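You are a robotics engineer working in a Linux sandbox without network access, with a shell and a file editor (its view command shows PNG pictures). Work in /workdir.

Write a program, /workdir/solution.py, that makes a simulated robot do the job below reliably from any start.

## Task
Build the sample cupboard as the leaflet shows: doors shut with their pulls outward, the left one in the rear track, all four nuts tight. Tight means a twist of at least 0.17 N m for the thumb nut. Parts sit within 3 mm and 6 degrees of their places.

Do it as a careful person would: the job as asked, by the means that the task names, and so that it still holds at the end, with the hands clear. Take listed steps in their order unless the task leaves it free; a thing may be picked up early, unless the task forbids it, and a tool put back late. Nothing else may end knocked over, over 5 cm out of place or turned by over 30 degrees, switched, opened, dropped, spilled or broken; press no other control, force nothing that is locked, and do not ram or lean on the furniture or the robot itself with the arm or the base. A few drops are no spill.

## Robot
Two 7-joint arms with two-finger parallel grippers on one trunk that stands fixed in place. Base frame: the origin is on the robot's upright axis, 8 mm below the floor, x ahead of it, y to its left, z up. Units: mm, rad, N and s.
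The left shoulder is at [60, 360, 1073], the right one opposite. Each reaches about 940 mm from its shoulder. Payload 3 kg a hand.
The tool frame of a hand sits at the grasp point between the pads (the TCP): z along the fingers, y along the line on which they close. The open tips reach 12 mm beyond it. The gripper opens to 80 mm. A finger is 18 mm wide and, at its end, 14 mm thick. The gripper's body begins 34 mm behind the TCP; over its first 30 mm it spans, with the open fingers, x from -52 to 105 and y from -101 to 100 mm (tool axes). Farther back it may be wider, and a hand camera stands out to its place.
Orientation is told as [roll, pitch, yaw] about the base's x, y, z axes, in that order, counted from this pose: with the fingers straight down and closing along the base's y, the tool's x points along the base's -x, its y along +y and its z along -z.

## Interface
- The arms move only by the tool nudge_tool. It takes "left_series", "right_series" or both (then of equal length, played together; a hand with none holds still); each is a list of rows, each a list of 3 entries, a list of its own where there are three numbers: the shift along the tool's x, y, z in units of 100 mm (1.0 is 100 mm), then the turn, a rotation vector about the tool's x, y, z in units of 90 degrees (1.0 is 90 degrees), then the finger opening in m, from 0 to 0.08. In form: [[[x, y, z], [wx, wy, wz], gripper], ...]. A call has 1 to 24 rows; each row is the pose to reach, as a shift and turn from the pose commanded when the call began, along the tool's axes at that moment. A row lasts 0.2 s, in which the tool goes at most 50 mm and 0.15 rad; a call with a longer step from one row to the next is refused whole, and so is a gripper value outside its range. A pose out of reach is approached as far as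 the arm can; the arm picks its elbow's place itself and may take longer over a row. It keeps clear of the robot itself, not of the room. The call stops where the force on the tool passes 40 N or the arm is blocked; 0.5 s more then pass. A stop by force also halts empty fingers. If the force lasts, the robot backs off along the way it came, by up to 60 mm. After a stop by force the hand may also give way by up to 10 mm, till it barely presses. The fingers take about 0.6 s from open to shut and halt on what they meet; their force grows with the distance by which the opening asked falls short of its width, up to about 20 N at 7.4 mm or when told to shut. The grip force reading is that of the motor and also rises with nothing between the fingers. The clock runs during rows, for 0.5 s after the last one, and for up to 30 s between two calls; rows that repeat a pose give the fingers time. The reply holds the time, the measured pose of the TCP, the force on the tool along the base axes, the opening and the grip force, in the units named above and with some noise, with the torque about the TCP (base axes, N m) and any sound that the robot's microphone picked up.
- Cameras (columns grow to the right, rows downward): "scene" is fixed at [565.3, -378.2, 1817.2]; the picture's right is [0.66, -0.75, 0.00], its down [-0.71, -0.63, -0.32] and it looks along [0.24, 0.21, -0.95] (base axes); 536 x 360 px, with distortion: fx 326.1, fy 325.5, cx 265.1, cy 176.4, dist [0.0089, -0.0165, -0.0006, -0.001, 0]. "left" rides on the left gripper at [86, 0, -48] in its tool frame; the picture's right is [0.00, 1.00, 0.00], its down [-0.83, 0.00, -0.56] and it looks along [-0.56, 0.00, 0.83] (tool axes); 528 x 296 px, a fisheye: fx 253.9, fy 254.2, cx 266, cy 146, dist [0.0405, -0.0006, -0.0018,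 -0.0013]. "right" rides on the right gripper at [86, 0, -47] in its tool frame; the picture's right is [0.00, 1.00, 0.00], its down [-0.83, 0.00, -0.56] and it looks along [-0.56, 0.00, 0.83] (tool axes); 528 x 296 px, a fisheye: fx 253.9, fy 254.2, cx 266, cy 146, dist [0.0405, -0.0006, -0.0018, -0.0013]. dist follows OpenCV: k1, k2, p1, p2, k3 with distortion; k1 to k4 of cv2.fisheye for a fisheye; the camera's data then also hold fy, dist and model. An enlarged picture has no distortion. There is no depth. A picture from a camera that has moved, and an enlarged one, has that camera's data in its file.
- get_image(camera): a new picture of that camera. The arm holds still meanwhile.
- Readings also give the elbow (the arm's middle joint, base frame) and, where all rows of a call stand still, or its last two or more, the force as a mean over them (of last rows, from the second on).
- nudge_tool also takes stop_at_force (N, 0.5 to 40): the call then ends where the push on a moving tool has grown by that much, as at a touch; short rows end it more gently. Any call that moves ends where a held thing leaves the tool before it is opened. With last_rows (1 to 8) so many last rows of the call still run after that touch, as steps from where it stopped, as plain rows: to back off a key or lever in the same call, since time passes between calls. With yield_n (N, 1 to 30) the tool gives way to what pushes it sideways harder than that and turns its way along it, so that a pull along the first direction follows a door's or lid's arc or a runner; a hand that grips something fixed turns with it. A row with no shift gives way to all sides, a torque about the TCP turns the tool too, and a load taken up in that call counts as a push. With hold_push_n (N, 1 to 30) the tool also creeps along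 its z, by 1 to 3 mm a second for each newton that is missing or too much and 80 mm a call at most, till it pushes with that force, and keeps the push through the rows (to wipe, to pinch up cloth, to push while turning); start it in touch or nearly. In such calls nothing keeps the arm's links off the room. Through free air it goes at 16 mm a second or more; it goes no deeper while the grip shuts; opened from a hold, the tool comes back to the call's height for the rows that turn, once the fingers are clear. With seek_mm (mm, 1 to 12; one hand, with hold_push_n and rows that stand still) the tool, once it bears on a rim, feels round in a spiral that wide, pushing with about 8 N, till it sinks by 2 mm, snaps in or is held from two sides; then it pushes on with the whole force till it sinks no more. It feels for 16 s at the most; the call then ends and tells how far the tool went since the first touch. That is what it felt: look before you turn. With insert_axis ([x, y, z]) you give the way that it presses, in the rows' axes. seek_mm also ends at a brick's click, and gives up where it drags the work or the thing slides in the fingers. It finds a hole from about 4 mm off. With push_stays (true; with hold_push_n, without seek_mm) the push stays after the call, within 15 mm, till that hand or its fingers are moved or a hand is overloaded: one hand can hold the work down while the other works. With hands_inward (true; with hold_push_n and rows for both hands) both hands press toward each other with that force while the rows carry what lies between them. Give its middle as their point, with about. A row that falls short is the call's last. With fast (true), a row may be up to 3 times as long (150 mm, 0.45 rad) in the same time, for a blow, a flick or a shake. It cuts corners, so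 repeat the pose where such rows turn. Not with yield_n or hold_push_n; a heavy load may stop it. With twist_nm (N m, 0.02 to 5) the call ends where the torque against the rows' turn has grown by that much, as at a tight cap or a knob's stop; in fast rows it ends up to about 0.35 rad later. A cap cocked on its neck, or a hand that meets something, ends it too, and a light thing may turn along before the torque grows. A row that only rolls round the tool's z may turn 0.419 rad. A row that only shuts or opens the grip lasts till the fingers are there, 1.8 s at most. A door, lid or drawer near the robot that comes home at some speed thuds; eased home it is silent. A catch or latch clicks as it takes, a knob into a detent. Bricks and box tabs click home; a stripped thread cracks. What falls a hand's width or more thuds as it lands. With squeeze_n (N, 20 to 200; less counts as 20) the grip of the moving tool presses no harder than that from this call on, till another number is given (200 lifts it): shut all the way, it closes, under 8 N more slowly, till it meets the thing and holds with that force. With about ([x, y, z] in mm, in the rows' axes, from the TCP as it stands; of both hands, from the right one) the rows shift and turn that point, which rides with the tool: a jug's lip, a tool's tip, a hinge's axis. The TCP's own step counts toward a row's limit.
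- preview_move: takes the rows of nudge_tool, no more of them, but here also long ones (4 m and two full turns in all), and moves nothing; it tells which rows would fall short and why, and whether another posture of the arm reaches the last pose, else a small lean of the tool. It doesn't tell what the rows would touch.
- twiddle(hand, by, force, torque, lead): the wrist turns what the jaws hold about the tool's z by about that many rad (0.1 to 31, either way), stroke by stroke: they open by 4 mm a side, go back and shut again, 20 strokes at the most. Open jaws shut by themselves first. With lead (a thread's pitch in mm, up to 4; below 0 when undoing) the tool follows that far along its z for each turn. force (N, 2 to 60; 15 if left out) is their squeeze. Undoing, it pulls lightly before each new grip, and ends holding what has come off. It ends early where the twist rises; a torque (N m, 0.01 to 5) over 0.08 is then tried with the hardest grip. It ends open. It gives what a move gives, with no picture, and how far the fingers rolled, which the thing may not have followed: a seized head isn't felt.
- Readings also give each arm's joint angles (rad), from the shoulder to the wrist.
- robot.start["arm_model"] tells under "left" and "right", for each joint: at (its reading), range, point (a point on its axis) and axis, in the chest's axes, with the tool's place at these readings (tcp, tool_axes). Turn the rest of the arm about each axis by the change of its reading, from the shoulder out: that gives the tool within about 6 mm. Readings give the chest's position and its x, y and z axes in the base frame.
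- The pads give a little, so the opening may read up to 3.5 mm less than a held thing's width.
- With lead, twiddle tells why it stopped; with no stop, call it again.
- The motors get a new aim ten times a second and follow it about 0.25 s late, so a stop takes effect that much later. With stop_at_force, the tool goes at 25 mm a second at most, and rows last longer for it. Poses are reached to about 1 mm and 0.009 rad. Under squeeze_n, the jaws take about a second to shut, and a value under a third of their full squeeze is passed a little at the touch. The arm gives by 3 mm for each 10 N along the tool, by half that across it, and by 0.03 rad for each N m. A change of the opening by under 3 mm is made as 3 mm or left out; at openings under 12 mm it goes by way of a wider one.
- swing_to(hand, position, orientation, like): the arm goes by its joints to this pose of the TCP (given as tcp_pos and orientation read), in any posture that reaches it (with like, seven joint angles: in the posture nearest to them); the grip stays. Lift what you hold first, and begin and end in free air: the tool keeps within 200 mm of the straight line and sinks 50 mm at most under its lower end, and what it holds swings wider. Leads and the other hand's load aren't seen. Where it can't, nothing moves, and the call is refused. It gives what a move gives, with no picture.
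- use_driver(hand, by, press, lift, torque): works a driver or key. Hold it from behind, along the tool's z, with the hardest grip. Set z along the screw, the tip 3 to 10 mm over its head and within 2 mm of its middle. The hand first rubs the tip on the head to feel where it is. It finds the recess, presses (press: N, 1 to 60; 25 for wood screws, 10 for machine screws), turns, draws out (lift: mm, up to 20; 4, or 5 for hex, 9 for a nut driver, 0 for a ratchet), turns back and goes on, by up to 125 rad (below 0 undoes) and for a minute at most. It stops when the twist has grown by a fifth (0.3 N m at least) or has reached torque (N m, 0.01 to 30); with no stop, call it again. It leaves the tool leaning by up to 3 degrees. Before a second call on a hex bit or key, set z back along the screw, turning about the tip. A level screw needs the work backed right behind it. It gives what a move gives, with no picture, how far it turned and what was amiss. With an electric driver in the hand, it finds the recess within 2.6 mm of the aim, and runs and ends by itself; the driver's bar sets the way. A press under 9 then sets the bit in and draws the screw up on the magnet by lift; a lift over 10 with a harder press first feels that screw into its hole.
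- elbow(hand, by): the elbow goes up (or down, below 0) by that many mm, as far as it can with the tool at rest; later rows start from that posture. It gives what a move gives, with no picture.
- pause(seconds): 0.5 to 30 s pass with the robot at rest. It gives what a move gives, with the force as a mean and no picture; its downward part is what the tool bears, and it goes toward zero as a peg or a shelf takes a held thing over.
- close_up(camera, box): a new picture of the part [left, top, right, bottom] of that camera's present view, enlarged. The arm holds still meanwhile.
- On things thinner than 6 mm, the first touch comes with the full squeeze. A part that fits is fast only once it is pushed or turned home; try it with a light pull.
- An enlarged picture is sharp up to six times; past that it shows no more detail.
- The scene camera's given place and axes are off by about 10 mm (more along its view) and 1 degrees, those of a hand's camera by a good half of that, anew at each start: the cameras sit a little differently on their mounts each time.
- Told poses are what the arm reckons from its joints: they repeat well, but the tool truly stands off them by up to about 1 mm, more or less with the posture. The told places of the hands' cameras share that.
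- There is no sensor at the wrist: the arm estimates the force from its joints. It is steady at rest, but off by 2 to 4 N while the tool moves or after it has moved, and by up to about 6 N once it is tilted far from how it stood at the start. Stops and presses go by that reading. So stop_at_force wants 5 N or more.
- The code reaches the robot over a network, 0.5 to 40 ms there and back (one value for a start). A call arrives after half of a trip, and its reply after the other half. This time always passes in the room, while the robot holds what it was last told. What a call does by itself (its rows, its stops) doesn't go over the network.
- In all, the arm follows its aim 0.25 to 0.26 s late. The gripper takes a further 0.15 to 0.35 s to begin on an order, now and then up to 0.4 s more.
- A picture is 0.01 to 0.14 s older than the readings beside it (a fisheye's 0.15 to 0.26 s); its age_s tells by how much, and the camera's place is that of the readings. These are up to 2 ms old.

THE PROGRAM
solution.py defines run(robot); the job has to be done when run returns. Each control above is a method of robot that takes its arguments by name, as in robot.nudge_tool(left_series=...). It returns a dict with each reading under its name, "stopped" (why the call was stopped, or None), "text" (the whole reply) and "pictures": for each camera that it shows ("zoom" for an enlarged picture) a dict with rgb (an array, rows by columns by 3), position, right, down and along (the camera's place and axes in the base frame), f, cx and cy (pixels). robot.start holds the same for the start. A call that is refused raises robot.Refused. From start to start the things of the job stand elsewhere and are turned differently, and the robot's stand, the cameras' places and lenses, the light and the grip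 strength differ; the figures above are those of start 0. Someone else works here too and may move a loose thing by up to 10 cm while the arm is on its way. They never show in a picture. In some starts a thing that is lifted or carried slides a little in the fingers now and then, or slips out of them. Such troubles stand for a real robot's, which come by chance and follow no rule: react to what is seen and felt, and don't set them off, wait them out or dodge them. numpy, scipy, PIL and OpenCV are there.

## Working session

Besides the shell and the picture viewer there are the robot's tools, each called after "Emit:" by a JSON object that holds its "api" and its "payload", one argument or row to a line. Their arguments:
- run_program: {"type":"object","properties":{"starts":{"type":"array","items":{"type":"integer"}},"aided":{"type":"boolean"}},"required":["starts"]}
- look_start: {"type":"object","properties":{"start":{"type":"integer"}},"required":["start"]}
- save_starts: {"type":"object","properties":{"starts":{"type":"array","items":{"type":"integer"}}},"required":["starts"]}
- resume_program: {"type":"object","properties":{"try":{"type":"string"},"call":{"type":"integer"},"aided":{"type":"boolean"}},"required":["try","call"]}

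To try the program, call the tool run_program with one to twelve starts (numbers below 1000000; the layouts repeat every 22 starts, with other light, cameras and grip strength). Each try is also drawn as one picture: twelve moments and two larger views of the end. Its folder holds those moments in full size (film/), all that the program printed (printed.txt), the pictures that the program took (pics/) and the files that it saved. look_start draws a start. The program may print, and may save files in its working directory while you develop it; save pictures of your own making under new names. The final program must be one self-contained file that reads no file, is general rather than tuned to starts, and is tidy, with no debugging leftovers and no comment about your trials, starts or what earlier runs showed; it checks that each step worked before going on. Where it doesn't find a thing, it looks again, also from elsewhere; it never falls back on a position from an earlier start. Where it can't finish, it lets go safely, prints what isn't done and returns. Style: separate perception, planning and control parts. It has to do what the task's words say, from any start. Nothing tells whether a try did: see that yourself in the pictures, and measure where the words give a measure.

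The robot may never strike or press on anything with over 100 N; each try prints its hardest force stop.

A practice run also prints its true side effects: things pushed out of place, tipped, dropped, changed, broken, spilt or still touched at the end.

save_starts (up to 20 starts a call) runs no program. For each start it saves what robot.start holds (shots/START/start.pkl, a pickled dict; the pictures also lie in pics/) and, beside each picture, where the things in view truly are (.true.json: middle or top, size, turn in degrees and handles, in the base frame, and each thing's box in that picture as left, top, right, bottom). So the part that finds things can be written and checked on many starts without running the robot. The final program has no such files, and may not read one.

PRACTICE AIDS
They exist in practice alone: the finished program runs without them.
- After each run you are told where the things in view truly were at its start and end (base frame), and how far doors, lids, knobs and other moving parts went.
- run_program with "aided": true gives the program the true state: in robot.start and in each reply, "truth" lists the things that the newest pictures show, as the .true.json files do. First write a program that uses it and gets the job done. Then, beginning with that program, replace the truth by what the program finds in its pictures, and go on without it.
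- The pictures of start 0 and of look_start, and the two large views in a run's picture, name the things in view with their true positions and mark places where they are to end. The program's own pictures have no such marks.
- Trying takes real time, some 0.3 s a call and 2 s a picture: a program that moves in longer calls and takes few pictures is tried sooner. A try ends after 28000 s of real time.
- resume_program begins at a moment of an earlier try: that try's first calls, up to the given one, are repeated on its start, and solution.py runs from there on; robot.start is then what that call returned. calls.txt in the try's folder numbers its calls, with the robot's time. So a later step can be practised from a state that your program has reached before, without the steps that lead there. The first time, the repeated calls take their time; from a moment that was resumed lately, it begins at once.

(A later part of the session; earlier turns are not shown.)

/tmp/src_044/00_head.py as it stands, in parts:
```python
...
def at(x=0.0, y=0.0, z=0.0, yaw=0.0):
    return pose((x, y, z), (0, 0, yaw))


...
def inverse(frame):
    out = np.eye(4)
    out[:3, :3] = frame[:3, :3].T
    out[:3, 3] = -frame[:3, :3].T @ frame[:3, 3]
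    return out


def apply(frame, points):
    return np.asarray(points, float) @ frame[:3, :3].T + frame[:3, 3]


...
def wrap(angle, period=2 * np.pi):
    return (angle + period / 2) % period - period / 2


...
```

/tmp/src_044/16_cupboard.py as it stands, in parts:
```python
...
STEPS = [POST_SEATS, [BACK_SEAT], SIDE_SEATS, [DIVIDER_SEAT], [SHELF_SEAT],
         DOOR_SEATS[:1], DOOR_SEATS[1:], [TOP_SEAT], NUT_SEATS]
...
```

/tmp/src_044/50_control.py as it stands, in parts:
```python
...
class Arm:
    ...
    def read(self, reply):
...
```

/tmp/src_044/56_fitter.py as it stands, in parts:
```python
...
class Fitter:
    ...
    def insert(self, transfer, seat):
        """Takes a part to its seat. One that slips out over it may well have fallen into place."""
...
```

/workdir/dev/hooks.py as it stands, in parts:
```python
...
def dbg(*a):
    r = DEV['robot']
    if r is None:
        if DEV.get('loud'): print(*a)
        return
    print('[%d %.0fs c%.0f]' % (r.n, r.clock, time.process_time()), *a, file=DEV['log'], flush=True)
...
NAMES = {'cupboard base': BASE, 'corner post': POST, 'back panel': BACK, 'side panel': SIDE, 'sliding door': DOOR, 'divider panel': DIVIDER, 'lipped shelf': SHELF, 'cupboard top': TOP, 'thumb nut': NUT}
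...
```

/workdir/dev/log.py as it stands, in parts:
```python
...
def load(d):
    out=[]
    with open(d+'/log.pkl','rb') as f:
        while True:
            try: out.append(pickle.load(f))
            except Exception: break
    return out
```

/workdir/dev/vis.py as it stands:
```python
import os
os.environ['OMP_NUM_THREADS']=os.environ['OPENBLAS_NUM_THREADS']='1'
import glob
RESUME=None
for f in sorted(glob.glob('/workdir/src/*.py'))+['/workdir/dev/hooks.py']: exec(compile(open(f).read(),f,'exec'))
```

```bash
cd /workdir && cat > dev/drift.py <<'EOF'
exec(open('/workdir/dev/vis.py').read())
import re
name=sys.argv[1]
for r in sorted(sum((glob.glob('runs/'+a) for a in sys.argv[2:]),[])):
    L=load(r)
    marks=[(int(m.group(1)),m.group(2)) for l in open(r+'/dbg.txt') for m in [re.match(r'\[(\d+) .*\] == (.*)',l)] if m]
    marks=[m for m in marks if m[1] in('shelf','left door','right door','top') or 'nut' in m[1]]+[(len(L),'end')]
    seat=[s for st in STEPS for s in st if s.name==name][0]
    out=[]
    for (a,n),(b,_) in zip(marks,marks[1:]):
        v=[]
        for _,_,rep in L[a:b]:
            T=isinstance(rep,dict) and rep.get('truth')
            B=[t for t in T or [] if t['name']=='cupboard base']
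            if not B: continue
            Bi=inverse(at(*B[0]['centre'],np.radians(B[0]['yaw'])))
            for t in T:
                if NAMES.get(t['name']) is seat.shape:
                    d=apply(Bi,t['centre'])-apply(seat.pose,seat.shape.middle)
                    if np.hypot(*d[:2])<8 and abs(d[2]+84.5)<3: v.append((round(d[0]),round(d[1]),round(wrap(t['yaw']-B[0]['yaw'],180))))
        v=[x for i,x in enumerate(v) if i==0 or x!=v[i-1]]
        if v: out.append(n[:6]+':'+' '.join('%d,%d,%d'%x for x in v))
    print(r[5:],' | '.join(out))
EOF
python3 dev/drift.py shelf '039*' '036*'; python3 - <<'EOF'
import sys; sys.path.insert(0,'/workdir/dev')
from log import load
L=load('/workdir/runs/039_start220')
for _,_,r in L[::-1]:
    if isinstance(r,dict) and r.get('truth'):
        for t in r['truth'][:20]: print(t)
        break
EOF
```

```text
036_start198 shelf:0,1,1 | left d:0,1,1 -2,1,0 -2,2,0 | right :-2,2,0 | top:-2,2,0 | rear l:-2,2,0 -2,1,0 -2,2,0 -2,1,0 -2,1,-1 -2,1,0 -2,2,0 | front :-2,2,0 -1,2,0 -1,1,0 -2,2,0 -1,1,0 -2,2,0 -1,1,0 -2,2,0 -1,2,0 -1,2,-1 -2,2,0 -2,1,-1 -2,2,0 -2,2,-1 | front :-2,2,-1 -2,1,-1 -2,2,-1 -2,2,0 -2,1,0 -2,2,0 -2,2,-1 -1,2,-1 -2,2,0 -1,2,-1 -2,2,-1 | rear r:-2,2,-1 -2,2,0 -2,1,0
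036_start199 shelf:0,0,0 | left d:0,0,0 | right :0,0,0 0,3,0 | top:0,3,0 | front :0,3,0 | front :0,3,0 0,2,0 | rear l:0,2,0 -1,2,0 0,2,0 | rear r:0,2,0 1,2,0 0,2,0 | front :0,2,0 1,2,0 0,1,0 1,2,0 0,2,0 1,2,0
036_start200 shelf:0,1,0 | left d:0,1,0 | right :0,1,0 | top:0,1,0 | front :0,1,0 0,0,0 -1,0,0 0,0,0 | rear r:0,0,0 | front :0,0,0 0,0,-1 0,1,-1 0,0,-1 0,1,-1 0,0,-1 | rear l:0,0,-1 | rear l:0,0,-1 0,1,-1 -1,0,-1 0,0,-1 0,0,0 0,0,-1 0,0,0 0,0,-1 0,0,0
036_start201 shelf:0,0,0 | left d:0,0,0 | right :0,0,0 | top:0,0,0 | front :0,0,0 0,0,1 1,0,1 0,0,1 | rear l:0,0,1 1,0,1 0,0,0 0,0,1 0,0,0 0,0,1 0,0,0 | rear r:0,0,0 | front :0,0,0 1,0,0 0,0,0 1,0,0
036_start202 
036_start203 shelf:-1,0,0 | left d:-1,0,0 | right :-1,0,0 | top:-1,0,0 | rear r:-1,0,0 -1,-1,0 -1,-1,-1 -1,0,0 0,0,0 -1,0,-1 | front :-1,0,-1 -1,1,0 -1,0,0 -1,1,-1 -1,0,0 -1,0,-1 -1,0,0 -1,0,-1 -1,1,-1 0,1,-1 -1,1,0 | rear l:-1,1,0 -1,0,0 -1,1,0 -1,0,0 0,0,0 0,1,0 -1,1,0 -1,0,0 | front :-1,0,0 -1,1,0 -1,0,0 -1,1,0
036_start204 shelf:1,0,0 | left d:1,0,0 | right :1,0,0 | top:1,0,0 | front :1,0,0 1,0,-1 0,0,-1 0,1,-1 0,0,-1 1,0,-1 0,0,-1 | front :0,0,-1 1,0,-1 0,0,-1 1,0,-1 0,0,-1 | rear r:0,0,-1 0,1,-1 0,0,-1 1,0,-1 0,0,-1 1,0,-1 | rear l:1,0,-1 0,0,-1 1,0,-1 0,0,-1 0,0,0 0,0,-1
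036_start205 shelf:0,0,0 | left d:0,0,0 | right :0,0,0 | top:0,0,0 | front :0,0,0 -1,0,0 0,0,0 -1,0,0 0,0,0 | rear r:0,0,0 -1,0,0 0,0,0 -1,0,0 0,0,0 -1,0,0 -1,-1,0 -1,0,0 | front :-1,0,0 -1,-1,0 -1,-1,1 -1,0,1 -2,0,0 -1,-1,0 -1,0,0 -2,0,0 -2,-1,0 -1,-1,0 -2,-1,0 -1,-1,0 | rear l:-1,-1,0 -1,-1,1 -2,0,0 -2,-1,0 -2,0,0 -1,0,0 -1,-1,0 -1,0,0
036_start206 shelf:1,0,1 | left d:1,0,1 | right :1,0,1 1,3,0 | top:1,3,0 1,2,0 | front :1,2,0 1,3,0 1,2,0 0,2,0 1,2,0 1,3,0 1,2,0 1,3,0 | rear r:1,3,0 1,2,0 1,3,0 1,2,0 1,3,0 0,3,0 1,3,0 1,2,0 | rear l:1,2,0 1,3,0 1,2,0 1,3,0 1,2,0 | front :1,2,0 1,2,1 1,2,0 1,3,0 2,3,0 1,3,0 1,2,0
036_start207 shelf:0,0,0 | left d:0,0,0 | right :0,0,0 | top:0,0,0 | rear l:0,0,0 0,1,0 -1,1,0 -2,1,0 -1,1,0 -1,0,0 -1,1,0 -2,1,0 -1,1,0 -2,1,0 -2,0,0 -2,1,0 | front :-2,1,0 -1,0,0 -1,1,0 | front :-1,1,0 -1,0,0 -1,1,0 -1,0,0 -1,1,0 -2,0,0 -2,1,0 -1,1,0 -2,1,0 | rear r:-2,1,0 -1,1,0 -2,0,0 -1,0,0 -2,0,0 -1,1,0 -1,0,0
036_start208 shelf:1,0,0 | left d:1,0,0 | right :1,0,0 | top:1,0,0 1,-1,0 | front :1,-1,0 0,-1,1 0,0,1 1,-1,1 0,0,0 1,0,1 1,0,0 1,0,1 1,0,0 1,0,1 1,0,0 0,0,0 1,0,0 0,-1,0 | rear l:0,-1,0 1,-1,0 0,0,0 1,0,0 2,0,0 1,-1,0 2,-1,0 1,0,0 | front :1,0,0 2,0,0 1,-1,0 2,-1,0 1,-1,0 | rear r:1,-1,0 2,0,0 2,0,1 2,-1,0 2,0,0 2,0,1 2,0,0 2,0,1 2,-1,0 2,0,0
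036_start209 shelf:0,1,0 | left d:0,1,0 | right :0,1,0 | top:0,1,0 | rear r:0,1,0 0,0,0 0,1,0 0,1,1 0,0,1 0,0,0 -1,0,0 -1,0,1 0,0,1 -1,0,1 0,0,1 | front :0,0,1 0,1,1 0,0,1 0,1,1 1,1,1 0,1,1 1,0,0 | front :1,0,0 0,0,1 0,0,0 1,0,1 0,1,1 1,0,0 0,1,1 1,0,1 0,0,1 1,0,1 1,1,1 | rear l:1,1,1 1,0,1 1,0,0 0,0,1
039_start210 shelf:-1,0,0 | left d:-1,0,0 | right :-1,0,0 -1,4,0 | top:-1,4,0 -1,3,0 | front :-1,3,0 -2,3,0 -1,2,0 0,2,0 -1,3,0 | rear l:-1,3,0 -1,2,0 0,2,0 -1,2,0 -2,3,0 -1,2,0 -1,3,0 0,2,0 -1,2,0 | rear r:-1,2,0 -2,3,0 -1,2,0 0,2,0 -1,2,0 0,2,0 | front :0,2,0 0,1,-1 -1,2,-1 -1,2,0
039_start211 shelf:0,1,0 | left d:0,1,0 | right :0,1,0 | top:0,1,0 | front :0,1,0 0,0,0 1,0,0 1,1,0 | rear r:1,1,0 1,0,0 0,0,0 1,0,1 1,0,0 0,1,0 1,0,0 | front :1,0,0 1,-1,0 1,0,0 2,0,0 1,0,0 | rear l:1,0,0
039_start212 shelf:0,1,1 | left d:0,1,1 | right :0,1,1 | top:0,1,1 | front :0,1,1 0,0,0 0,0,1 0,0,0 0,1,0 -1,1,0 0,1,0 | rear l:0,1,0 0,0,0 1,0,0 0,0,0 1,0,0 0,0,0 1,0,0 0,0,0 0,1,0 | front :0,1,0 0,0,0 1,1,0 0,0,0 0,1,0 0,0,0 -1,0,0 | rear r:-1,0,0 0,1,0 0,0,0 0,-1,0 0,0,0 0,-1,0 0,0,0 1,0,0 0,0,0
039_start213 shelf:-1,0,0 | left d:-1,0,0 | right :-1,0,0 -1,-1,0 -1,0,0 | top:-1,0,0 | front :-1,0,0 -1,-1,0 -1,0,0 0,-1,0 -1,-1,0 -1,0,0 1,-1,0 1,0,1 0,-1,0 1,-1,0 1,0,0 1,0,1 1,0,0 1,0,1 1,0,0 1,-1,0 | rear l:1,-1,0 1,0,0 0,-1,0 0,0,0 1,0,0 0,-1,0 1,-1,0 0,0,0 1,-1,0 1,0,0 1,-1,0 | front :1,-1,0 1,0,0 0,0,0 1,0,0 1,-1,0 | rear r:1,-1,0 0,-1,0 1,-1,0 1,0,0 1,-1,0 0,0,0 0,-1,0 0,0,0 0,-1,-1 1,0,0 0,0,0
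039_start214 shelf:0,0,0 | left d:0,0,0 | right :0,0,0 | top:0,0,0 | front :0,0,0 0,1,0 0,0,0 0,1,0 | rear r:0,1,0 | rear l:0,1,0 0,0,0 0,1,0 0,0,0 0,0,-1 -1,0,0 0,0,-1 0,1,0 0,0,0 1,0,0 0,0,-1 0,1,-1 | rear r:0,1,-1 1,0,0 0,0,0 0,0,-1 0,1,0 | front :0,1,0 0,0,0 0,0,-1 0,1,-1 0,0,-1 1,1,-1 0,1,-1 1,1,-1 0,1,-1 0,1,0 0,0,0 1,0,0
039_start215 shelf:0,1,0 | left d:0,1,0 | right :0,1,0 | top:0,1,0 | front :0,1,0 0,0,0 -1,0,0 0,1,0 0,0,0 0,1,0 -1,1,0 0,1,0 -1,1,0 0,1,0 -1,1,0 | rear l:-1,1,0 0,1,0 -1,1,0 0,1,0 0,0,0 0,1,0 | front :0,1,0 1,1,0 | rear r:1,1,0 1,0,0 0,0,0 0,1,0 1,1,0 0,1,0 0,0,0 0,1,0
039_start216 shelf:0,0,0 | left d:0,0,0 | right :0,0,0 | top:0,0,0 | rear l:0,0,0 0,1,-1 0,0,-1 0,1,-1 0,0,0 0,0,-1 0,0,0 0,0,-1 0,0,0 | front :0,0,0 0,-1,0 0,0,0 0,-1,0 0,0,0 -1,0,0 0,0,0 | front :0,0,0 0,-1,0 0,0,0 0,-1,0 0,0,0 | rear r:0,0,0 0,-1,0 0,0,0 0,-1,-1 0,0,0 -1,-1,0 0,0,0 -1,0,0 -1,0,1 -1,0,0 -1,0,1 0,0,1 -1,0,0 -1,0,1 -1,0,0 -1,0,1 -1,-1,0 -1,0,1 -1,0,0
039_start217 shelf:0,0,0 | left d:0,0,0 | right :0,0,0 | top:0,0,0 | front :0,0,0 1,0,1 0,1,1 1,0,0 0,0,0 1,0,0 | rear l:1,0,0 1,0,1 1,0,0 0,0,0 0,1,1 0,0,1 0,0,0 0,0,1 0,0,0 0,0,1 0,1,1 | front :0,1,1 0,0,1 0,0,0 1,0,1 0,0,1 0,1,1 0,0,1 0,1,1 1,0,0 | rear r:1,0,0 0,0,1 1,0,0 0,0,1 0,1,0 0,1,1 0,1,0 0,0,0 0,1,0 0,0,0 0,1,0 -1,0,0 -1,1,0 -1,0,0 -1,1,0
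039_start218 shelf:0,-1,0 | left d:0,-1,0 | right :0,-1,0 | top:0,-1,0 | front :0,-1,0 0,0,0 1,0,0 1,-1,0 0,-1,0 1,0,0 0,0,0 1,-1,0 1,0,0 0,0,0 | rear l:0,0,0 1,0,0 2,0,0 1,-1,0 1,0,-1 2,0,-1 2,0,0 2,-1,0 2,0,0 | rear r:2,0,0 1,0,0 1,0,-1 1,0,0 1,0,-1 1,-1,0 2,-1,0 1,-1,0 1,0,0 1,-1,0 | front :1,-1,0 1,0,0 2,-1,0 1,-1,0
039_start219 shelf:0,-1,0 | left d:0,-1,0 | right :0,-1,0 0,3,0 0,2,0 | top:0,2,0 | rear l:0,2,0 -1,2,0 0,2,0 -1,2,0 0,2,0 -1,2,0 0,2,0 0,1,0 0,2,0 0,1,0 | front :0,1,0 1,2,0 0,1,0 0,2,0 1,2,0 0,2,0 | front :0,2,0 0,1,0 0,2,0 0,1,0 0,2,0 1,2,0 0,2,0 1,2,0 0,2,0 0,1,0 | rear r:0,1,0 0,2,0 1,2,0 0,2,0 0,2,1 0,1,0 1,2,0 1,1,0 0,2,0 1,1,0 1,2,0 1,1,0 1,2,0 2,1,0 1,1,0 1,2,0 2,1,0 1,1,0 2,1,0 1,1,0
039_start220 shelf:0,1,0 | left d:0,1,0 0,0,0 -3,0,0 -2,4,0 | right :-2,4,0 -2,3,0 | top:-2,3,0 | front :-2,3,0 -2,2,0 -2,3,0 -2,2,0 -2,3,0 -2,2,0 -2,3,0 -2,2,0 -2,3,0 -2,2,0 -2,3,0 -2,2,0 -2,3,0 -2,2,0 -2,3,0 -2,2,0 | rear l:-2,2,0 -3,3,0 -1,2,0 -2,2,0 | front :-2,2,0 -2,3,0 -2,2,0 -1,2,0 -2,2,0 -1,2,0 -2,2,0 -1,2,0 -2,2,0 | rear r:-2,2,0 -2,3,0 -2,2,0 -1,3,0 -1,2,0 -2,2,0
039_start221 shelf:0,0,0 | left d:0,0,0 | right :0,0,0 1,3,0 | top:1,3,0 1,2,0 | front :1,2,0 0,3,0 1,2,0 0,2,0 1,2,0 0,2,0 1,2,0 | rear l:1,2,0 | rear l:1,2,0
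{'name': 'cupboard base', 'centre': [633.0, -57.0, 832.0], 'size': [300.0, 140.0, 169.0], 'yaw': 85.0, 'tilt': 0, 'foot_top_z': [748.0, 917.0]}
{'name': 'corner post', 'centre': [589.0, 83.0, 829.0], 'size': [26.0, 26.0, 130.0], 'yaw': -5.0, 'tilt': 0, 'foot_top_z': [764.0, 894.0]}
{'name': 'corner post', 'centre': [677.0, -196.0, 829.0], 'size': [26.0, 26.0, 130.0], 'yaw': -94.0, 'tilt': 0, 'foot_top_z': [764.0, 894.0]}
{'name': 'corner post', 'centre': [699.0, 73.0, 829.0], 'size': [26.0, 26.0, 130.0], 'yaw': 85.0, 'tilt': 0, 'foot_top_z': [764.0, 894.0]}
{'name': 'corner post', 'centre': [567.0, -187.0, 829.0], 'size': [26.0, 26.0, 130.0], 'yaw': -5.0, 'tilt': 0, 'foot_top_z': [764.0, 894.0]}
{'name': 'back panel', 'centre': [578.0, -52.0, 828.0], 'size': [252.0, 8.0, 129.0], 'yaw': -95.0, 'tilt': 0, 'foot_top_z': [764.0, 893.0]}
{'name': 'side panel', 'centre': [622.0, -186.0, 828.0], 'size': [92.0, 20.0, 129.0], 'yaw': 175.0, 'tilt': 0, 'foot_top_z': [764.0, 893.0]}
{'name': 'sliding door', 'centre': [677.0, -118.0, 829.0], 'size': [128.0, 8.0, 126.0], 'yaw': 85.0, 'tilt': 0, 'foot_top_z': [766.0, 892.0]}
{'name': 'side panel', 'centre': [644.0, 72.0, 828.0], 'size': [92.0, 20.0, 129.0], 'yaw': -5.0, 'tilt': 0, 'foot_top_z': [764.0, 893.0]}
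{'name': 'sliding door', 'centre': [698.0, -5.0, 829.0], 'size': [128.0, 8.0, 126.0], 'yaw': -95.0, 'tilt': 0, 'foot_top_z': [766.0, 892.0]}
{'name': 'divider panel', 'centre': [634.0, -57.0, 798.0], 'size': [78.0, 8.0, 68.0], 'yaw': -4.0, 'tilt': 0, 'foot_top_z': [764.0, 832.0]}
{'name': 'lipped shelf', 'centre': [631.0, -59.0, 844.0], 'size': [258.0, 80.0, 24.0], 'yaw': -95.0, 'tilt': 0, 'foot_top_z': [832.0, 856.0]}
{'name': 'cupboard top', 'centre': [633.0, -57.0, 913.0], 'size': [300.0, 140.0, 54.0], 'yaw': 85.0, 'tilt': 0, 'foot_top_z': [886.0, 940.0]}
{'name': 'thumb nut', 'centre': [699.0, 74.0, 912.0], 'size': [25.0, 25.0, 16.0], 'yaw': 46.0, 'tilt': 0, 'foot_top_z': [904.0, 920.0]}
{'name': 'thumb nut', 'centre': [589.0, 82.0, 912.0], 'size': [25.0, 25.0, 16.0], 'yaw': 166.0, 'tilt': 0, 'foot_top_z': [904.0, 920.0]}
{'name': 'thumb nut', 'centre': [677.0, -196.0, 912.0], 'size': [25.0, 25.0, 16.0], 'yaw': -153.0, 'tilt': 0, 'foot_top_z': [904.0, 920.0]}
```

```bash
cd /workdir && cat > dev/drift2.py <<'EOF'
exec(open('/workdir/dev/vis.py').read())
import re
r='runs/'+sys.argv[1]; L=load(r)
lines=[l.rstrip() for l in open(r+'/dbg.txt')]
marks={m.group(2):int(m.group(1)) for l in lines[::-1] for m in [re.match(r'\[(\d+) .*\] == (.*)',l)] if m}
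a,b=marks[sys.argv[2]],marks[sys.argv[3]]
last=None; Bi=None
for i in range(a,b):
    n,kw,rep=L[i]
    T=isinstance(rep,dict) and rep.get('truth')
    B=[t for t in T or [] if t['name']=='cupboard base']
    if B: Bi=inverse(at(*B[0]['centre'],np.radians(B[0]['yaw']))@at(z=-84.5))
    if Bi is None: continue
    s=' '.join('%s(%.0f %.0f %.0f t%s)'%(t['name'][-5:],*apply(Bi,t['centre']),t['tilt']) for t in T or [] if t['name'] in('lipped shelf','sliding door') and abs(apply(Bi,t['centre'])[1])<80 and abs(apply(Bi,t['centre'])[0])<100)
    side=[k for k in kw if k.endswith('series')]
    if side:
        sd=side[0][:-7]; p=apply(Bi,rep[sd+'_tcp_pos'])
        if abs(p[1])<90 and abs(p[0])<150: print(i,sd,len(kw[side[0]]),kw.get('stop_at_force'),p.round(1),rep[sd+'_finger_gap'],np.round(Bi[:3,:3]@rep[sd+'_contact_force'],1),s if s!=last else '', B and B[0]['centre'])
    elif s!=last: print(i,n,s)
    last=s
EOF
python3 dev/drift2.py 039_start210 'left door' top; python3 dev/drift2.py 039_start220 'left door' 'right door'
```

```text
574 close_up shelf(-1 -0 96 t0)
641 close_up shelf(-0 1 96 t0)Traceback (most recent call last):
  File "/workdir/dev/drift2.py", line 17, in <module>
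    sd=side[0][:-7]; p=apply(Bi,rep[sd+'_tcp_pos'])
                                ~~~^^^^^^^^^^^^^^^
KeyError: 'right_tcp_pos'
Traceback (most recent call last):
  File "/workdir/dev/drift2.py", line 17, in <module>
    sd=side[0][:-7]; p=apply(Bi,rep[sd+'_tcp_pos'])
                                ~~~^^^^^^^^^^^^^^^
KeyError: 'right_tcp_pos'
```

```bash
cd /workdir && grep -n "class Handling" -A150 src/40_plan.py
```

```text
226:class Handling:
227-    """How a kind of part is taken.
228-
229-    spots are where the pads' middle may go and levels how high, best first; at a pinch
230-    the pads go anywhere within leeway of the middle. yaws tell how the hand may be turned there.
231-    tilts are about the line on which the fingers close and stay in the grasp. leans are across
232-    it: they only add reach, and the part takes them on as it comes free after lift mm.
233-    socket is how deep it comes set in a slot or on a peg.
234-    """
235-    thickness: float
236-    opening: float
237-    spots: list
238-    levels: tuple
239-    lift: float
240-    yaws: tuple = (0.0, np.pi)
241-    tilts: tuple = TILTS
242-    leans: tuple = (0.0,)
243-    socket: float = 0.0
244-    leeway: float = 0.0
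245-
246-
247-def panel_handling(shape, offsets):
248-    return Handling(8, 34, [(x, 0) for x in offsets], shape.height - np.array([26, 18, 8]), 34,
249-                    leans=LEANS, socket=21, leeway=shape.high[0] - 12)
250-
251-
252-HANDLING = {
253-    BASE: Handling(14, 36, [(0, 0)], (FLOOR + 14.5,), 0, (np.pi / 2, -np.pi / 2), TILTS[:3]),
254-    POST: Handling(26, 40, [(0, 0)], POST_HEIGHT - np.array([16, 8, 32]), 45, even_turns(4), STEEP_TILTS, socket=25),
255-    BACK: panel_handling(BACK, (0, 30, -30)),
256-    SIDE: panel_handling(SIDE, (0, 15, -15)),
257-    DIVIDER: panel_handling(DIVIDER, (10, -10, 20, -20, 28, -28)),
258-    DOOR: panel_handling(DOOR, (0, 20, -20)),
259-    SHELF: Handling(5, 24, [(x, 36.5 * s) for x in (0, 20, -20, 45, -45, 70, -70) for s in SIGNS], (18, 22), 40,
260-                    tilts=TILTS[:3], leans=LEANS, leeway=90),
261-    TOP: Handling(14, 44, [(0, 0)], (35, 39), 30, leeway=24),
262-    NUT: Handling(24, 42, [(0, 0)], (9.5, 11.5, 13.5), 30, even_turns(32)),
263-}
264-# How a fallen nut is tipped: the hand's turn on it, and its tilt as it takes the nut and as it leaves it.
265-TIPPINGS = ((0, 0.8, -0.4), (np.pi, -0.4, 0.8))
266-
267-
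268-@dataclass
269-class Transfer:
270-    """How an arm takes a part to a goal.
271-
272-    grasp and pick are the tool's poses on the part, as held and as taken: with a lean, or so
273-    many mm aside. A part that isn't set down level is left at the pose poise over its place.
274-    """
275-    arm: object
276-    grasp: np.ndarray
277-    cost: float
278-    part: Body = None
279-    pick: np.ndarray = None
280-    goal: np.ndarray = None
281-    lean: float = 0.0
282-    aside: float = 0.0
283-    poise: np.ndarray = field(default_factory=at)
284-
285-    def approach(self, length):
286-        """The tool's pose so far short of the pick, on the steepest way on which the fingers straddle the part."""
287-        pick = self.part.pose @ self.pick
288-        closing = (pick @ pose(turn=(-self.lean, 0, 0)))[:3, 1]
289-        return at(*length * unit(UP - closing[2] * closing)) @ pick
290-
291-    @property
292-    def outcome(self):
293-        """The part as it will have settled."""
294-        return Body(self.part.shape, self.goal @ inverse(self.poise) @ rest_of(self.poise))
295-
296-
297-def tool_on(spot, level, yaw, tilt):
298-    """The tool's pose with the pads' middle at that spot and level."""
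299-    return at(*spot, level, yaw) @ pose(turn=(0, tilt, 0)) @ FINGERS_DOWN @ at(z=-PAD_MIDDLE)
300-
301-
302-@cache
303-def grasps_of(shape, tilts):
304-    """(grasp, cost) for each way to hold a shape with the palm clear of it."""
305-    handling, found = HANDLING[shape], []
306-    ways = itertools.product(enumerate(handling.spots), handling.levels, handling.yaws, tilts)
307-    for (rank, spot), level, yaw, tilt in ways:
308-        grasp = tool_on(spot, level, yaw, tilt)
309-        if clearance(hand_bodies(grasp, 0)[1:], [Body(shape, at())]) > 4:
310-            found.append((grasp, 0.1 * rank + 0.06 * (level - handling.levels[0]) + 0.5 * abs(tilt) + 3 * tilt ** 2))
311-    return found
312-
313-
314-def footings_of(nut):
315-    """A nut's footing, seen from the nut; one that rests on a face has it any way round."""
316-    rest = rest_of(nut.pose)
317-    return [inverse(rest) @ at(yaw=yaw) for yaw in even_turns(1 if rest is NUT_RESTS[1] else 17)]
318-
319-
320-def tippings(arms, nut):
321-    """The ways to tip a fallen nut so far that it settles a quarter turn nearer to upright."""
322-    for arm, foot, (yaw, before, after) in itertools.product(arms, footings_of(nut), TIPPINGS):
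323-        grasp = foot @ tool_on((0, 0), 14, yaw, before)
324-        yield Transfer(arm, grasp, 0.0, poise=tool_on((0, 0), 15, yaw, after) @ inverse(grasp))
325-
326-
327-def extractions(arms, part):
328-    """Unusual ways, drawn by lot, to get a part out of a tight corner as it is, with the pads' edge if need be."""
329-    handling, lots = HANDLING[part.shape], random.Random(0)
330-    play, footings = (handling.opening - handling.thickness) / 2 - 1.5, footings_of(part)
331-    for arm in arms * 8000:
332-        shares = offset, tilt, short, aside, lean = [lots.uniform(-1, 1) for _ in range(5)]
333-        yaw, poise = lots.choice(handling.yaws), at()
334-        if part.shape is NUT:
335-            foot = lots.choice(footings) @ at(yaw=lots.choice(even_turns(4)) + np.pi / 4 * lean)
336-            grasp, lean, poise = foot @ tool_on((6 * offset, 0), 14, 0, 0.8 * tilt), 0.0, rest_of(part.pose)
337-        elif part.shape is POST:
338-            grasp = tool_on((0, 0), POST_HEIGHT * (0.5 + 0.45 * offset), yaw, np.pi / 2 + tilt) @ at(z=-12 * abs(short))
339-        else:
340-            spot = handling.leeway * offset, lots.choice(handling.spots)[1]
341-            grasp = tool_on(spot, lots.choice(handling.levels), yaw, max(STEEP_TILTS) * tilt)
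342-        cost = 0.5 * np.square(shares).sum()
343-        yield Transfer(arm, grasp, cost, lean=max(LEANS) * lean, aside=play * aside, poise=poise)
344-
345-
346-def cheapest_first(transfers):
347-    return sorted(transfers, key=lambda transfer: transfer.cost)
348-
349-
350-class Site:
351-    """How the arms can take up and set down a kind of part among some obstacles."""
352-
353-    def __init__(self, arms, shape, obstacles):
354-        self.shape, self.handling, self.obstacles = shape, HANDLING[shape], obstacles
355-        self.spaces = {arm: Space(arm, obstacles, self.handling.opening) for arm in arms}
356-        self.known = {}
357-
358-    def all_transfers(self, square=False):
359-        """Each usual grasp with each arm; square ones have no tilt."""
360-        grasps = grasps_of(self.shape, (0.0,) if square else self.handling.tilts)
361-        return cheapest_first(Transfer(arm, *grasp) for grasp in grasps for arm in self.spaces)
362-
363-    def effort(self, arm, way, height, margin):
364-        """What it takes to come from that height down a way, which gives the pose at each; infinite if impossible."""
365-        space, tool = self.spaces[arm], way(0)
366-        key = (arm, np.int32(np.round(100 * tool)).tobytes(), height)
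367-        if key not in self.known:
368-            strain = 0.0
369-            for level in (0, height, 15, 35):
370-                strain = strain if strain == np.inf else max(strain, space.strain(way(level), margin))
371-            if strain < np.inf and not space.can_leave(way(height), margin):
372-                strain = np.inf
373-            if strain < np.inf:
374-                posture, crossing = Posture(arm, tool), max(0.0, -arm.sign * tool[1, 3]) / 250
375-                room = Solids(posture.bodies(0)[1:5]).clearance(space.obstacles, TRAVEL_GAP)
376-                strain += 0.02 * abs(posture.roll) + crossing ** 2 + 0.04 * (TRAVEL_GAP - room)
```

```bash
cd /workdir && sed -i "s/    if side:$/    if side and n=='nudge_tool':/" dev/drift2.py && python3 dev/drift2.py 039_start210 'left door' top; python3 dev/drift2.py 039_start220 'left door' 'right door'
```

```text
574 close_up shelf(-1 -0 96 t0)
594 left 12 None [-37.4 -49.1 310.4] 8.0 [-0.6 -0.1  0.5]  door(-58 -48 263 t0) shelf(-1 -0 96 t0) [612.0, -65.0, 815.0]
595 swing_to  door(-59 -49 263 t0) shelf(-1 -0 96 t0)
608 left 1 None [-33.4 -49.2 309.7] 8.0 [-0.4 -1.2  0.1]  door(-54 -49 262 t0) shelf(-1 -0 96 t0) [612.0, -65.0, 815.0]
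609 left 20 12.0 [-33.  -48.9 211.3] 8.0 [-0.3  0.  -0.4]  door(-54 -49 164 t0) shelf(-1 -0 96 t0) [612.0, -65.0, 815.0]
610 left 13 12.0 [-33.5 -48.9 147.7] 8.0 [0.2 0.3 0.5]  door(-54 -48 101 t0) shelf(-1 -0 96 t0) [612.0, -65.0, 815.0]
613 left 1 None [-34.3 -49.  147.8] 8.0 [0.4 0.6 0.3]  door(-55 -49 100 t0) shelf(-1 -0 96 t0) [612.0, -65.0, 815.0]
616 left 9 6.0 [-34.4 -49.1 139. ] 8.0 [-0.1  0.6 -0.1]  door(-55 -49 92 t0) shelf(-1 -0 96 t0) [612.0, -65.0, 815.0]
617 left 3 12.0 [-34.4 -49.  129.3] 8.0 [-0.1  0.3  0.1]  door(-55 -49 82 t0) shelf(-1 -0 96 t0) [612.0, -65.0, 815.0]
618 left 5 6.0 [-34.1 -48.6 127.5] 8.0 [-0.2  0.   4.4]  door(-55 -49 80 t0) shelf(-1 -0 96 t0) [612.0, -65.0, 815.0]
619 left 1 None [-34.3 -48.6 127.5] 8.0 [-0.1  0.6  0.5]  [612.0, -65.0, 815.0]
620 left 3 6.0 [-37.2 -49.5 127.5] 8.0 [ 0.9  0.6 -0.5]  door(-58 -49 81 t0) shelf(-1 -0 96 t0) [612.0, -65.0, 815.0]
621 left 3 None [-37.2 -49.5 127.5] 22.1 [ 0.7  0.3 -0.3]  door(-58 -49 80 t1) shelf(-1 -0 96 t0) [612.0, -65.0, 815.0]
622 left 3 None [-37.6 -49.5 169.5] 22.1 [-0.7  0.8 -0.8]  door(-58 -49 80 t0) shelf(-1 -0 96 t0) [612.0, -65.0, 815.0]
623 pause  door(-58 -48 80 t0) shelf(-1 -0 96 t0)
647 left 20 None [-52.2 -22.2 302.5] 8.0 [-0.1 -0.4 -1.4]  door(-58 -48 80 t0)  door(-52 -22 263 t0) shelf(-1 -0 96 t0) [612.0, -65.0, 815.0]
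649 left 6 None [ 58.1 -60.  303.1] 8.0 [-0.2 -0.8 -0.5]  door(-58 -48 80 t0)  door(58 -60 263 t0) shelf(-1 -0 96 t0) [612.0, -65.0, 815.0]
650 preview_move  door(-58 -48 80 t0)  door(58 -61 263 t0) shelf(-1 -0 96 t0)
657 pause  door(-58 -48 80 t0)  door(58 -61 263 t0) shelf(-1 -0 96 t0)
661 left 1 None [ 53.4 -60.5 303. ] 8.0 [ 1.5 -1.1 -0.7]  door(-58 -48 80 t0)  door(53 -61 264 t0) shelf(-1 -0 96 t0) [612.0, -65.0, 815.0]
662 left 20 12.0 [ 52.9 -60.3 204.4] 8.0 [-1.  -0.1  0.6]  door(-58 -48 80 t0)  door(53 -60 165 t0) shelf(-1 -0 96 t0) [612.0, -65.0, 815.0]
663 left 13 12.0 [ 53.5 -59.9 140.9] 8.0 [ 0.8 -1.3  0.8]  door(-58 -48 80 t0)  door(53 -60 101 t0) shelf(-1 -0 96 t0) [612.0, -65.0, 815.0]
666 left 1 None [ 53.6 -60.7 140.6] 8.0 [ 0.7 -0.7  0.7]  door(-58 -48 80 t0)  door(53 -61 101 t0) shelf(-1 -0 96 t0) [612.0, -65.0, 815.0]
669 left 9 6.0 [ 53.6 -60.4 131.8] 8.0 [ 0.6 -0.5  1. ]  door(-58 -48 80 t0)  door(53 -61 92 t0) shelf(-1 -0 96 t0) [612.0, -65.0, 815.0]
670 left 3 12.0 [ 53.2 -60.5 122.1] 8.0 [ 0.6 -0.5  1.1]  door(-58 -48 80 t0)  door(53 -61 83 t0) shelf(-1 -0 96 t0) [612.0, -65.0, 815.0]
671 left 5 6.0 [ 53.4 -60.4 120. ] 8.0 [-0.3 -1.7  4.8]  door(-58 -48 80 t0)  door(53 -60 80 t0) shelf(-1 -0 96 t0) [612.0, -65.0, 815.0]
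672 left 1 None [ 53.4 -60.4 120. ] 8.0 [ 0.3 -0.7  1.5]  door(-58 -48 80 t0)  door(53 -61 80 t0) shelf(-1 -0 96 t0) [612.0, -65.0, 815.0]
673 left 5 6.0 [ 57.7 -60.5 120.1] 8.0 [-0.7  0.1  0.6]  door(-58 -48 80 t0)  door(57 -61 80 t0) shelf(-1 -0 96 t0) [612.0, -65.0, 815.0]
674 left 3 None [ 57.7 -60.7 120.2] 21.8 [-0.5 -1.4  1.2]  door(-58 -48 80 t0)  door(57 -61 80 t0) shelf(-1 4 96 t0) [612.0, -65.0, 815.0]
675 left 4 None [ 58.  -61.  174.2] 22.1 [-0.6  0.5  0.1]  [612.0, -65.0, 815.0]
641 close_up shelf(-0 1 96 t0)
657 left 20 None [ 58.9 -54.2 301.7] 8.1 [ 1.5 -0.6 -0.7]  door(45 -68 262 t0) shelf(-0 1 96 t0) [631.0, -57.0, 832.0]
659 left 6 None [-37.4 -49.1 301. ] 8.1 [ 0.3  0.5 -0.3]  door(-57 -49 262 t0) shelf(-0 1 96 t0) [631.0, -57.0, 832.0]
671 left 1 None [-34.1 -49.  301.7] 8.1 [-1.8 -0.9  0.4]  door(-54 -49 262 t0) shelf(-0 1 96 t0) [631.0, -57.0, 832.0]
672 left 20 12.0 [-34.  -49.5 203.3] 8.1 [-0.6  0.3  1.4]  door(-54 -50 164 t0) shelf(-0 1 96 t0) [631.0, -57.0, 832.0]
673 left 13 12.0 [-33.5 -49.7 140.5] 8.1 [-1.7 -0.   1.4]  door(-53 -50 102 t0) shelf(-0 1 96 t0) [631.0, -57.0, 832.0]
675 close_up  door(-53 -51 102 t0) shelf(-0 1 96 t0)
676 left 1 None [-34.6 -48.8 140.2] 8.1 [-1.6 -0.7  1.2]  door(-54 -49 100 t0) shelf(-0 1 96 t0) [631.0, -57.0, 832.0]
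679 left 10 6.0 [-34.7 -48.4 131.4] 8.1 [-1.3  0.5  1. ]  door(-54 -49 92 t0) shelf(-0 1 96 t0) [631.0, -57.0, 832.0]
680 left 3 12.0 [-34.7 -48.4 122.1] 8.1 [-1.3  0.9  1.3]  door(-54 -49 82 t0) shelf(-0 1 96 t0) [631.0, -57.0, 832.0]
681 left 5 6.0 [-34.8 -49.1 120.9] 8.1 [-0.7  2.5  6.2]  door(-54 -49 82 t0) shelf(-0 0 98 t1) [631.0, -57.0, 832.0]
682 left 1 None [-34.8 -48.9 121. ] 8.1 [-1.6  1.5  1.9]  door(-54 -49 82 t0) shelf(-0 0 96 t0) [631.0, -57.0, 832.0]
683 left 4 6.0 [-38.  -48.9 121. ] 8.1 [-0.3  1.   2.2]  door(-58 -49 82 t0) shelf(-3 -0 96 t0) [631.0, -57.0, 832.0]
684 left 3 None [-38.  -49.2 120.9] 21.6 [-0.8 -1.   3.9]  door(-58 -49 82 t0) shelf(-2 4 96 t0) [631.0, -57.0, 832.0]
685 left 4 None [-38.9 -48.7 174.4] 21.9 [ 0.3  0.4 -0.1]  [631.0, -57.0, 832.0]
```

```bash
cd /workdir && cat src/12_robot.py && sed -n 376,470p src/40_plan.py
```

```text
# ======================================================================
# The robot's shapes
# ======================================================================

FINGER_TIP = 10.0       # how far the pads reach beyond the TCP
PAD_MIDDLE = 2.5
PAD_REAR = -5.3
WRIST_TO_TCP = 207.0
WRIST_OFFSET = 88.0
ELBOW_OFFSET = 82.5
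UPPER_ARM_LENGTH = 316.0
FOREARM_LENGTH = 384.0
ELBOW_SIZE = 128.0      # the elbow's middle keeps at least so far from a wall

PALM = Shape("palm", [block(48, 203, (-66, -33.5)), block(64, 203, (-105, -60)), block((-53, 0), 90, (-100, -44))],
             rods=[(0, 0, 48, -WRIST_TO_TCP - 95, -70)])
CAMERA = Shape("camera", [block((20, 106), 64, (-95, -33.5))], rods=[(45, 45 * s, 24, -150, -100) for s in SIGNS])
# Seen from the wrist, the elbow lies towards -z and the other arm towards +y.
WRIST = Shape("wrist", rods=[(0, 0, 52, -135, 65)])
FOREARM = Shape("forearm", rods=[(0, 90, 42, -270, 40), (0, 45, 52, -330, -130),
                                 (0, 0, 62, -FOREARM_LENGTH - 60, -150)])
UPPER_ARM = Shape("upper arm", rods=[(0, 0, 90, 0, UPPER_ARM_LENGTH + 90)])


@cache
def fingers(gap):
    return Shape("fingers", [block(width, (s * (gap / 2 + inner), s * (gap / 2 + outer)), z) for s in SIGNS
                             for width, inner, outer, z in ((18, 0, 14, (PAD_REAR, FINGER_TIP)),
                                                            (20, 7, 21, (-14, -5)), (22, 7, 27, (-34, -14)))])


@cache
def finger_marks(gap):
    """The edges of the fingertips that the hand's own camera sees clearly."""
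    lines = [((9, 1, FINGER_TIP), (9, 13, FINGER_TIP)), ((9, 9.1, PAD_REAR), (9, 9.1, 9)),
             ((9, 14, PAD_REAR), (9, 14, 8)), ((-9, 0, PAD_REAR), (-9, 7, PAD_REAR)),
             ((9, 0, PAD_REAR), (9, 8, PAD_REAR))]
    return Shape("finger marks", [block(1, 1, (-60, -59))],
                 lines=[[(x, s * (gap / 2 + y), z) for x, y, z in line] for s in SIGNS for line in lines])


class Chain:
    """An arm's joints, from the model that the robot tells."""

    def __init__(self, model, chest, tool):
        self.zero, self.tool = np.array(model["at"]), tool
        self.points, self.axes = apply(chest, model["point"]), unit(np.array(model["axis"]) @ chest[:3, :3].T)
        self.ranges = np.array(model["range"])

    def allows(self, joints):
        return (np.abs(joints - self.ranges.mean(1)) < np.ptp(self.ranges, axis=1) / 2 - 0.03).all()

    def forward(self, joints):
        """The tool's pose, the elbow, and how each joint moves the tool."""
        moved, points, axes = np.eye(4), [], []
        for point, axis, angle in zip(self.points, self.axes, joints - self.zero):
            points.append(apply(moved, point))
            axes.append(moved[:3, :3] @ axis)
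            moved = moved @ pose(point, axis * angle) @ pose(-point)
        tool = moved @ self.tool
        return tool, points[3], np.c_[np.cross(axes, tool[:3, 3] - points), axes].T

    def reach(self, joints, goal):
        """The joint angles and the elbow at a nearby pose, reached as rows do it: with the least change."""
        for _ in range(3):
            tool, elbow, slope = self.forward(joints)
            joints = joints + np.linalg.pinv(slope) @ np.r_[(goal - tool)[:3, 3], turn_of(goal @ inverse(tool))]
        return joints, elbow

    def swivels(self, joints, sign):
        """Joint angles and elbows as the arm swivels one way round with its tool at rest."""
        tool, _, slope = self.forward(joints)
        way = sign * np.linalg.svd(slope)[2][-1]
        for _ in range(8):
            idle = np.linalg.svd(self.forward(joints)[2])[2][-1]
            way = idle * np.sign(idle @ way)
            joints, elbow = self.reach(joints + 0.28 * way, tool)
            yield joints, elbow


                strain += 0.02 * abs(posture.roll) + crossing ** 2 + 0.04 * (TRAVEL_GAP - room)
                misses = [distance(tool, frame) for frame in arm.awkward]
                strain += sum(0.6 + (angle < 0.25) for length, angle in misses if length < 30)
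            self.known[key] = strain

    def taking(self, transfers, part, margin=2.0):
        """Those of the transfers that can begin at this part, each with its own lean or the least that reaches."""
        flips = [flip for flip in flips_of(self.shape) if self.shape is NUT or tilt_of(part.pose @ flip) < 2.3]
        for transfer, flip in itertools.product(transfers, flips):
            pads = flip @ transfer.grasp @ at(z=PAD_MIDDLE)
            starts = (replace(transfer, part=part, lean=lean,
                              pick=pads @ pose(turn=(lean, 0, 0)) @ at(0, transfer.aside, -PAD_MIDDLE))
                      for lean in ([transfer.lean] if transfer.lean else self.handling.leans))
            start = next((start for start in starts if Posture(start.arm, part.pose @ start.pick).spare > 0.1), None)
            if start and clearance(hand_bodies(start.pick, self.handling.opening), [Body(self.shape, at())], 1) >= 1:
                start.cost += self.effort(start.arm, start.approach, LOOKOUT, margin) + 5 * abs(start.lean)
                if start.cost < np.inf:
                    yield start

    def putting(self, transfers, place, hover):
        """Those of the transfers that can end at this place, however the part's symmetry lets it be turned."""
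        for transfer in transfers:
            for goal in (place @ at(yaw=yaw) @ transfer.poise for yaw in even_turns(self.shape.symmetry or 8)):
                put = goal @ transfer.grasp
                effort = self.effort(transfer.arm, partial(raised, put), hover, 1.0)
                if effort < np.inf and Posture(transfer.arm, raised(put, hover)).spare > 0.1:
                    yield replace(transfer, goal=goal, cost=transfer.cost + effort)

    def first_with_route(self, transfers, hover):
        """The cheapest of the transfers for which the laden arm has a free way, or None."""
        for transfer in cheapest_first(transfers)[:12]:
            laden = Space(transfer.arm, without(self.obstacles, transfer.part), self.handling.thickness,
                          Body(self.shape, inverse(transfer.grasp)))
            ends = [laden.clear_above(transfer.approach(0), self.handling.lift),
                    laden.clear_above(transfer.goal @ transfer.grasp, hover)]
            if all(end is not None for end in ends) and laden.route(*ends) is not None:
                return transfer
        return None


def seatings(site, seat, base):
    """The transfers that can end in a seat on a base at that pose, with no part chosen yet."""
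    place = raised(base @ seat.pose, seat.drop)
    found = cheapest_first(site.putting(site.all_transfers(seat.shape is NUT), place, seat.hover - seat.drop))
    return list({(transfer.arm, id(transfer.grasp)): transfer for transfer in found[::-1]}.values())[::-1]


def plan_fittings(arms, seats, parts, base, obstacles):
    """For each seat on a base at that pose, the easiest transfer of one of the parts, or None."""
    site = Site(arms, seats[0].shape, obstacles)
    sources = {part: Site(arms, part.shape, without(obstacles, part)) for part in parts if not is_fallen(part)}
    plans = {}
    for seat in seats:
        ends = seatings(site, seat, base)
        transfers = [transfer for part in sources for transfer in sources[part].taking(ends, part)]
        plans[seat] = site.first_with_route(transfers, seat.hover - seat.drop)
    return plans


def plan_dragging(arms, scene, workplace):
    """The easiest way to draw the base to the workplace, by the top if that is on; or None."""
    part = scene.fitted.get(TOP_SEAT, scene.base)
    place = workplace @ inverse(scene.base.pose) @ part.pose
    site = Site(arms, part.shape, without(scene.obstacles, *scene.cupboard))
    return next(iter(cheapest_first(site.putting(site.taking(site.all_transfers(), part), place, 0))), None)


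# ======================================================================
# Planning: where to look from
# ======================================================================

STANDS = ((150, 190), (210, 190), (270, 210), (330, 240), (410, 270))    # a camera's distance and height


@dataclass(eq=False)
class Station:
    """A tool pose for looking at something from a bearing."""
    tool: np.ndarray
    bearing: float
    worth: float

    def worth_beside(self, others):
        """What it adds to the best match among other stations."""
        return self.worth * max(other.worth * (0.02 + abs(np.sin(self.bearing - other.bearing))) for other in others)


def plan_stations(space, probes, blockers, stands):
    """For each bearing, the best tool pose from which the camera sees some of each set of points."""
    camera, points = space.arm.camera, np.concatenate(probes)
    splits = np.cumsum([len(probe) for probe in probes])[:-1]
    middle = np.mean([(probe.min(0) + probe.max(0)) / 2 for probe in probes], axis=0)
    stations = []
    for bearing in even_turns(24):
        options = []
```

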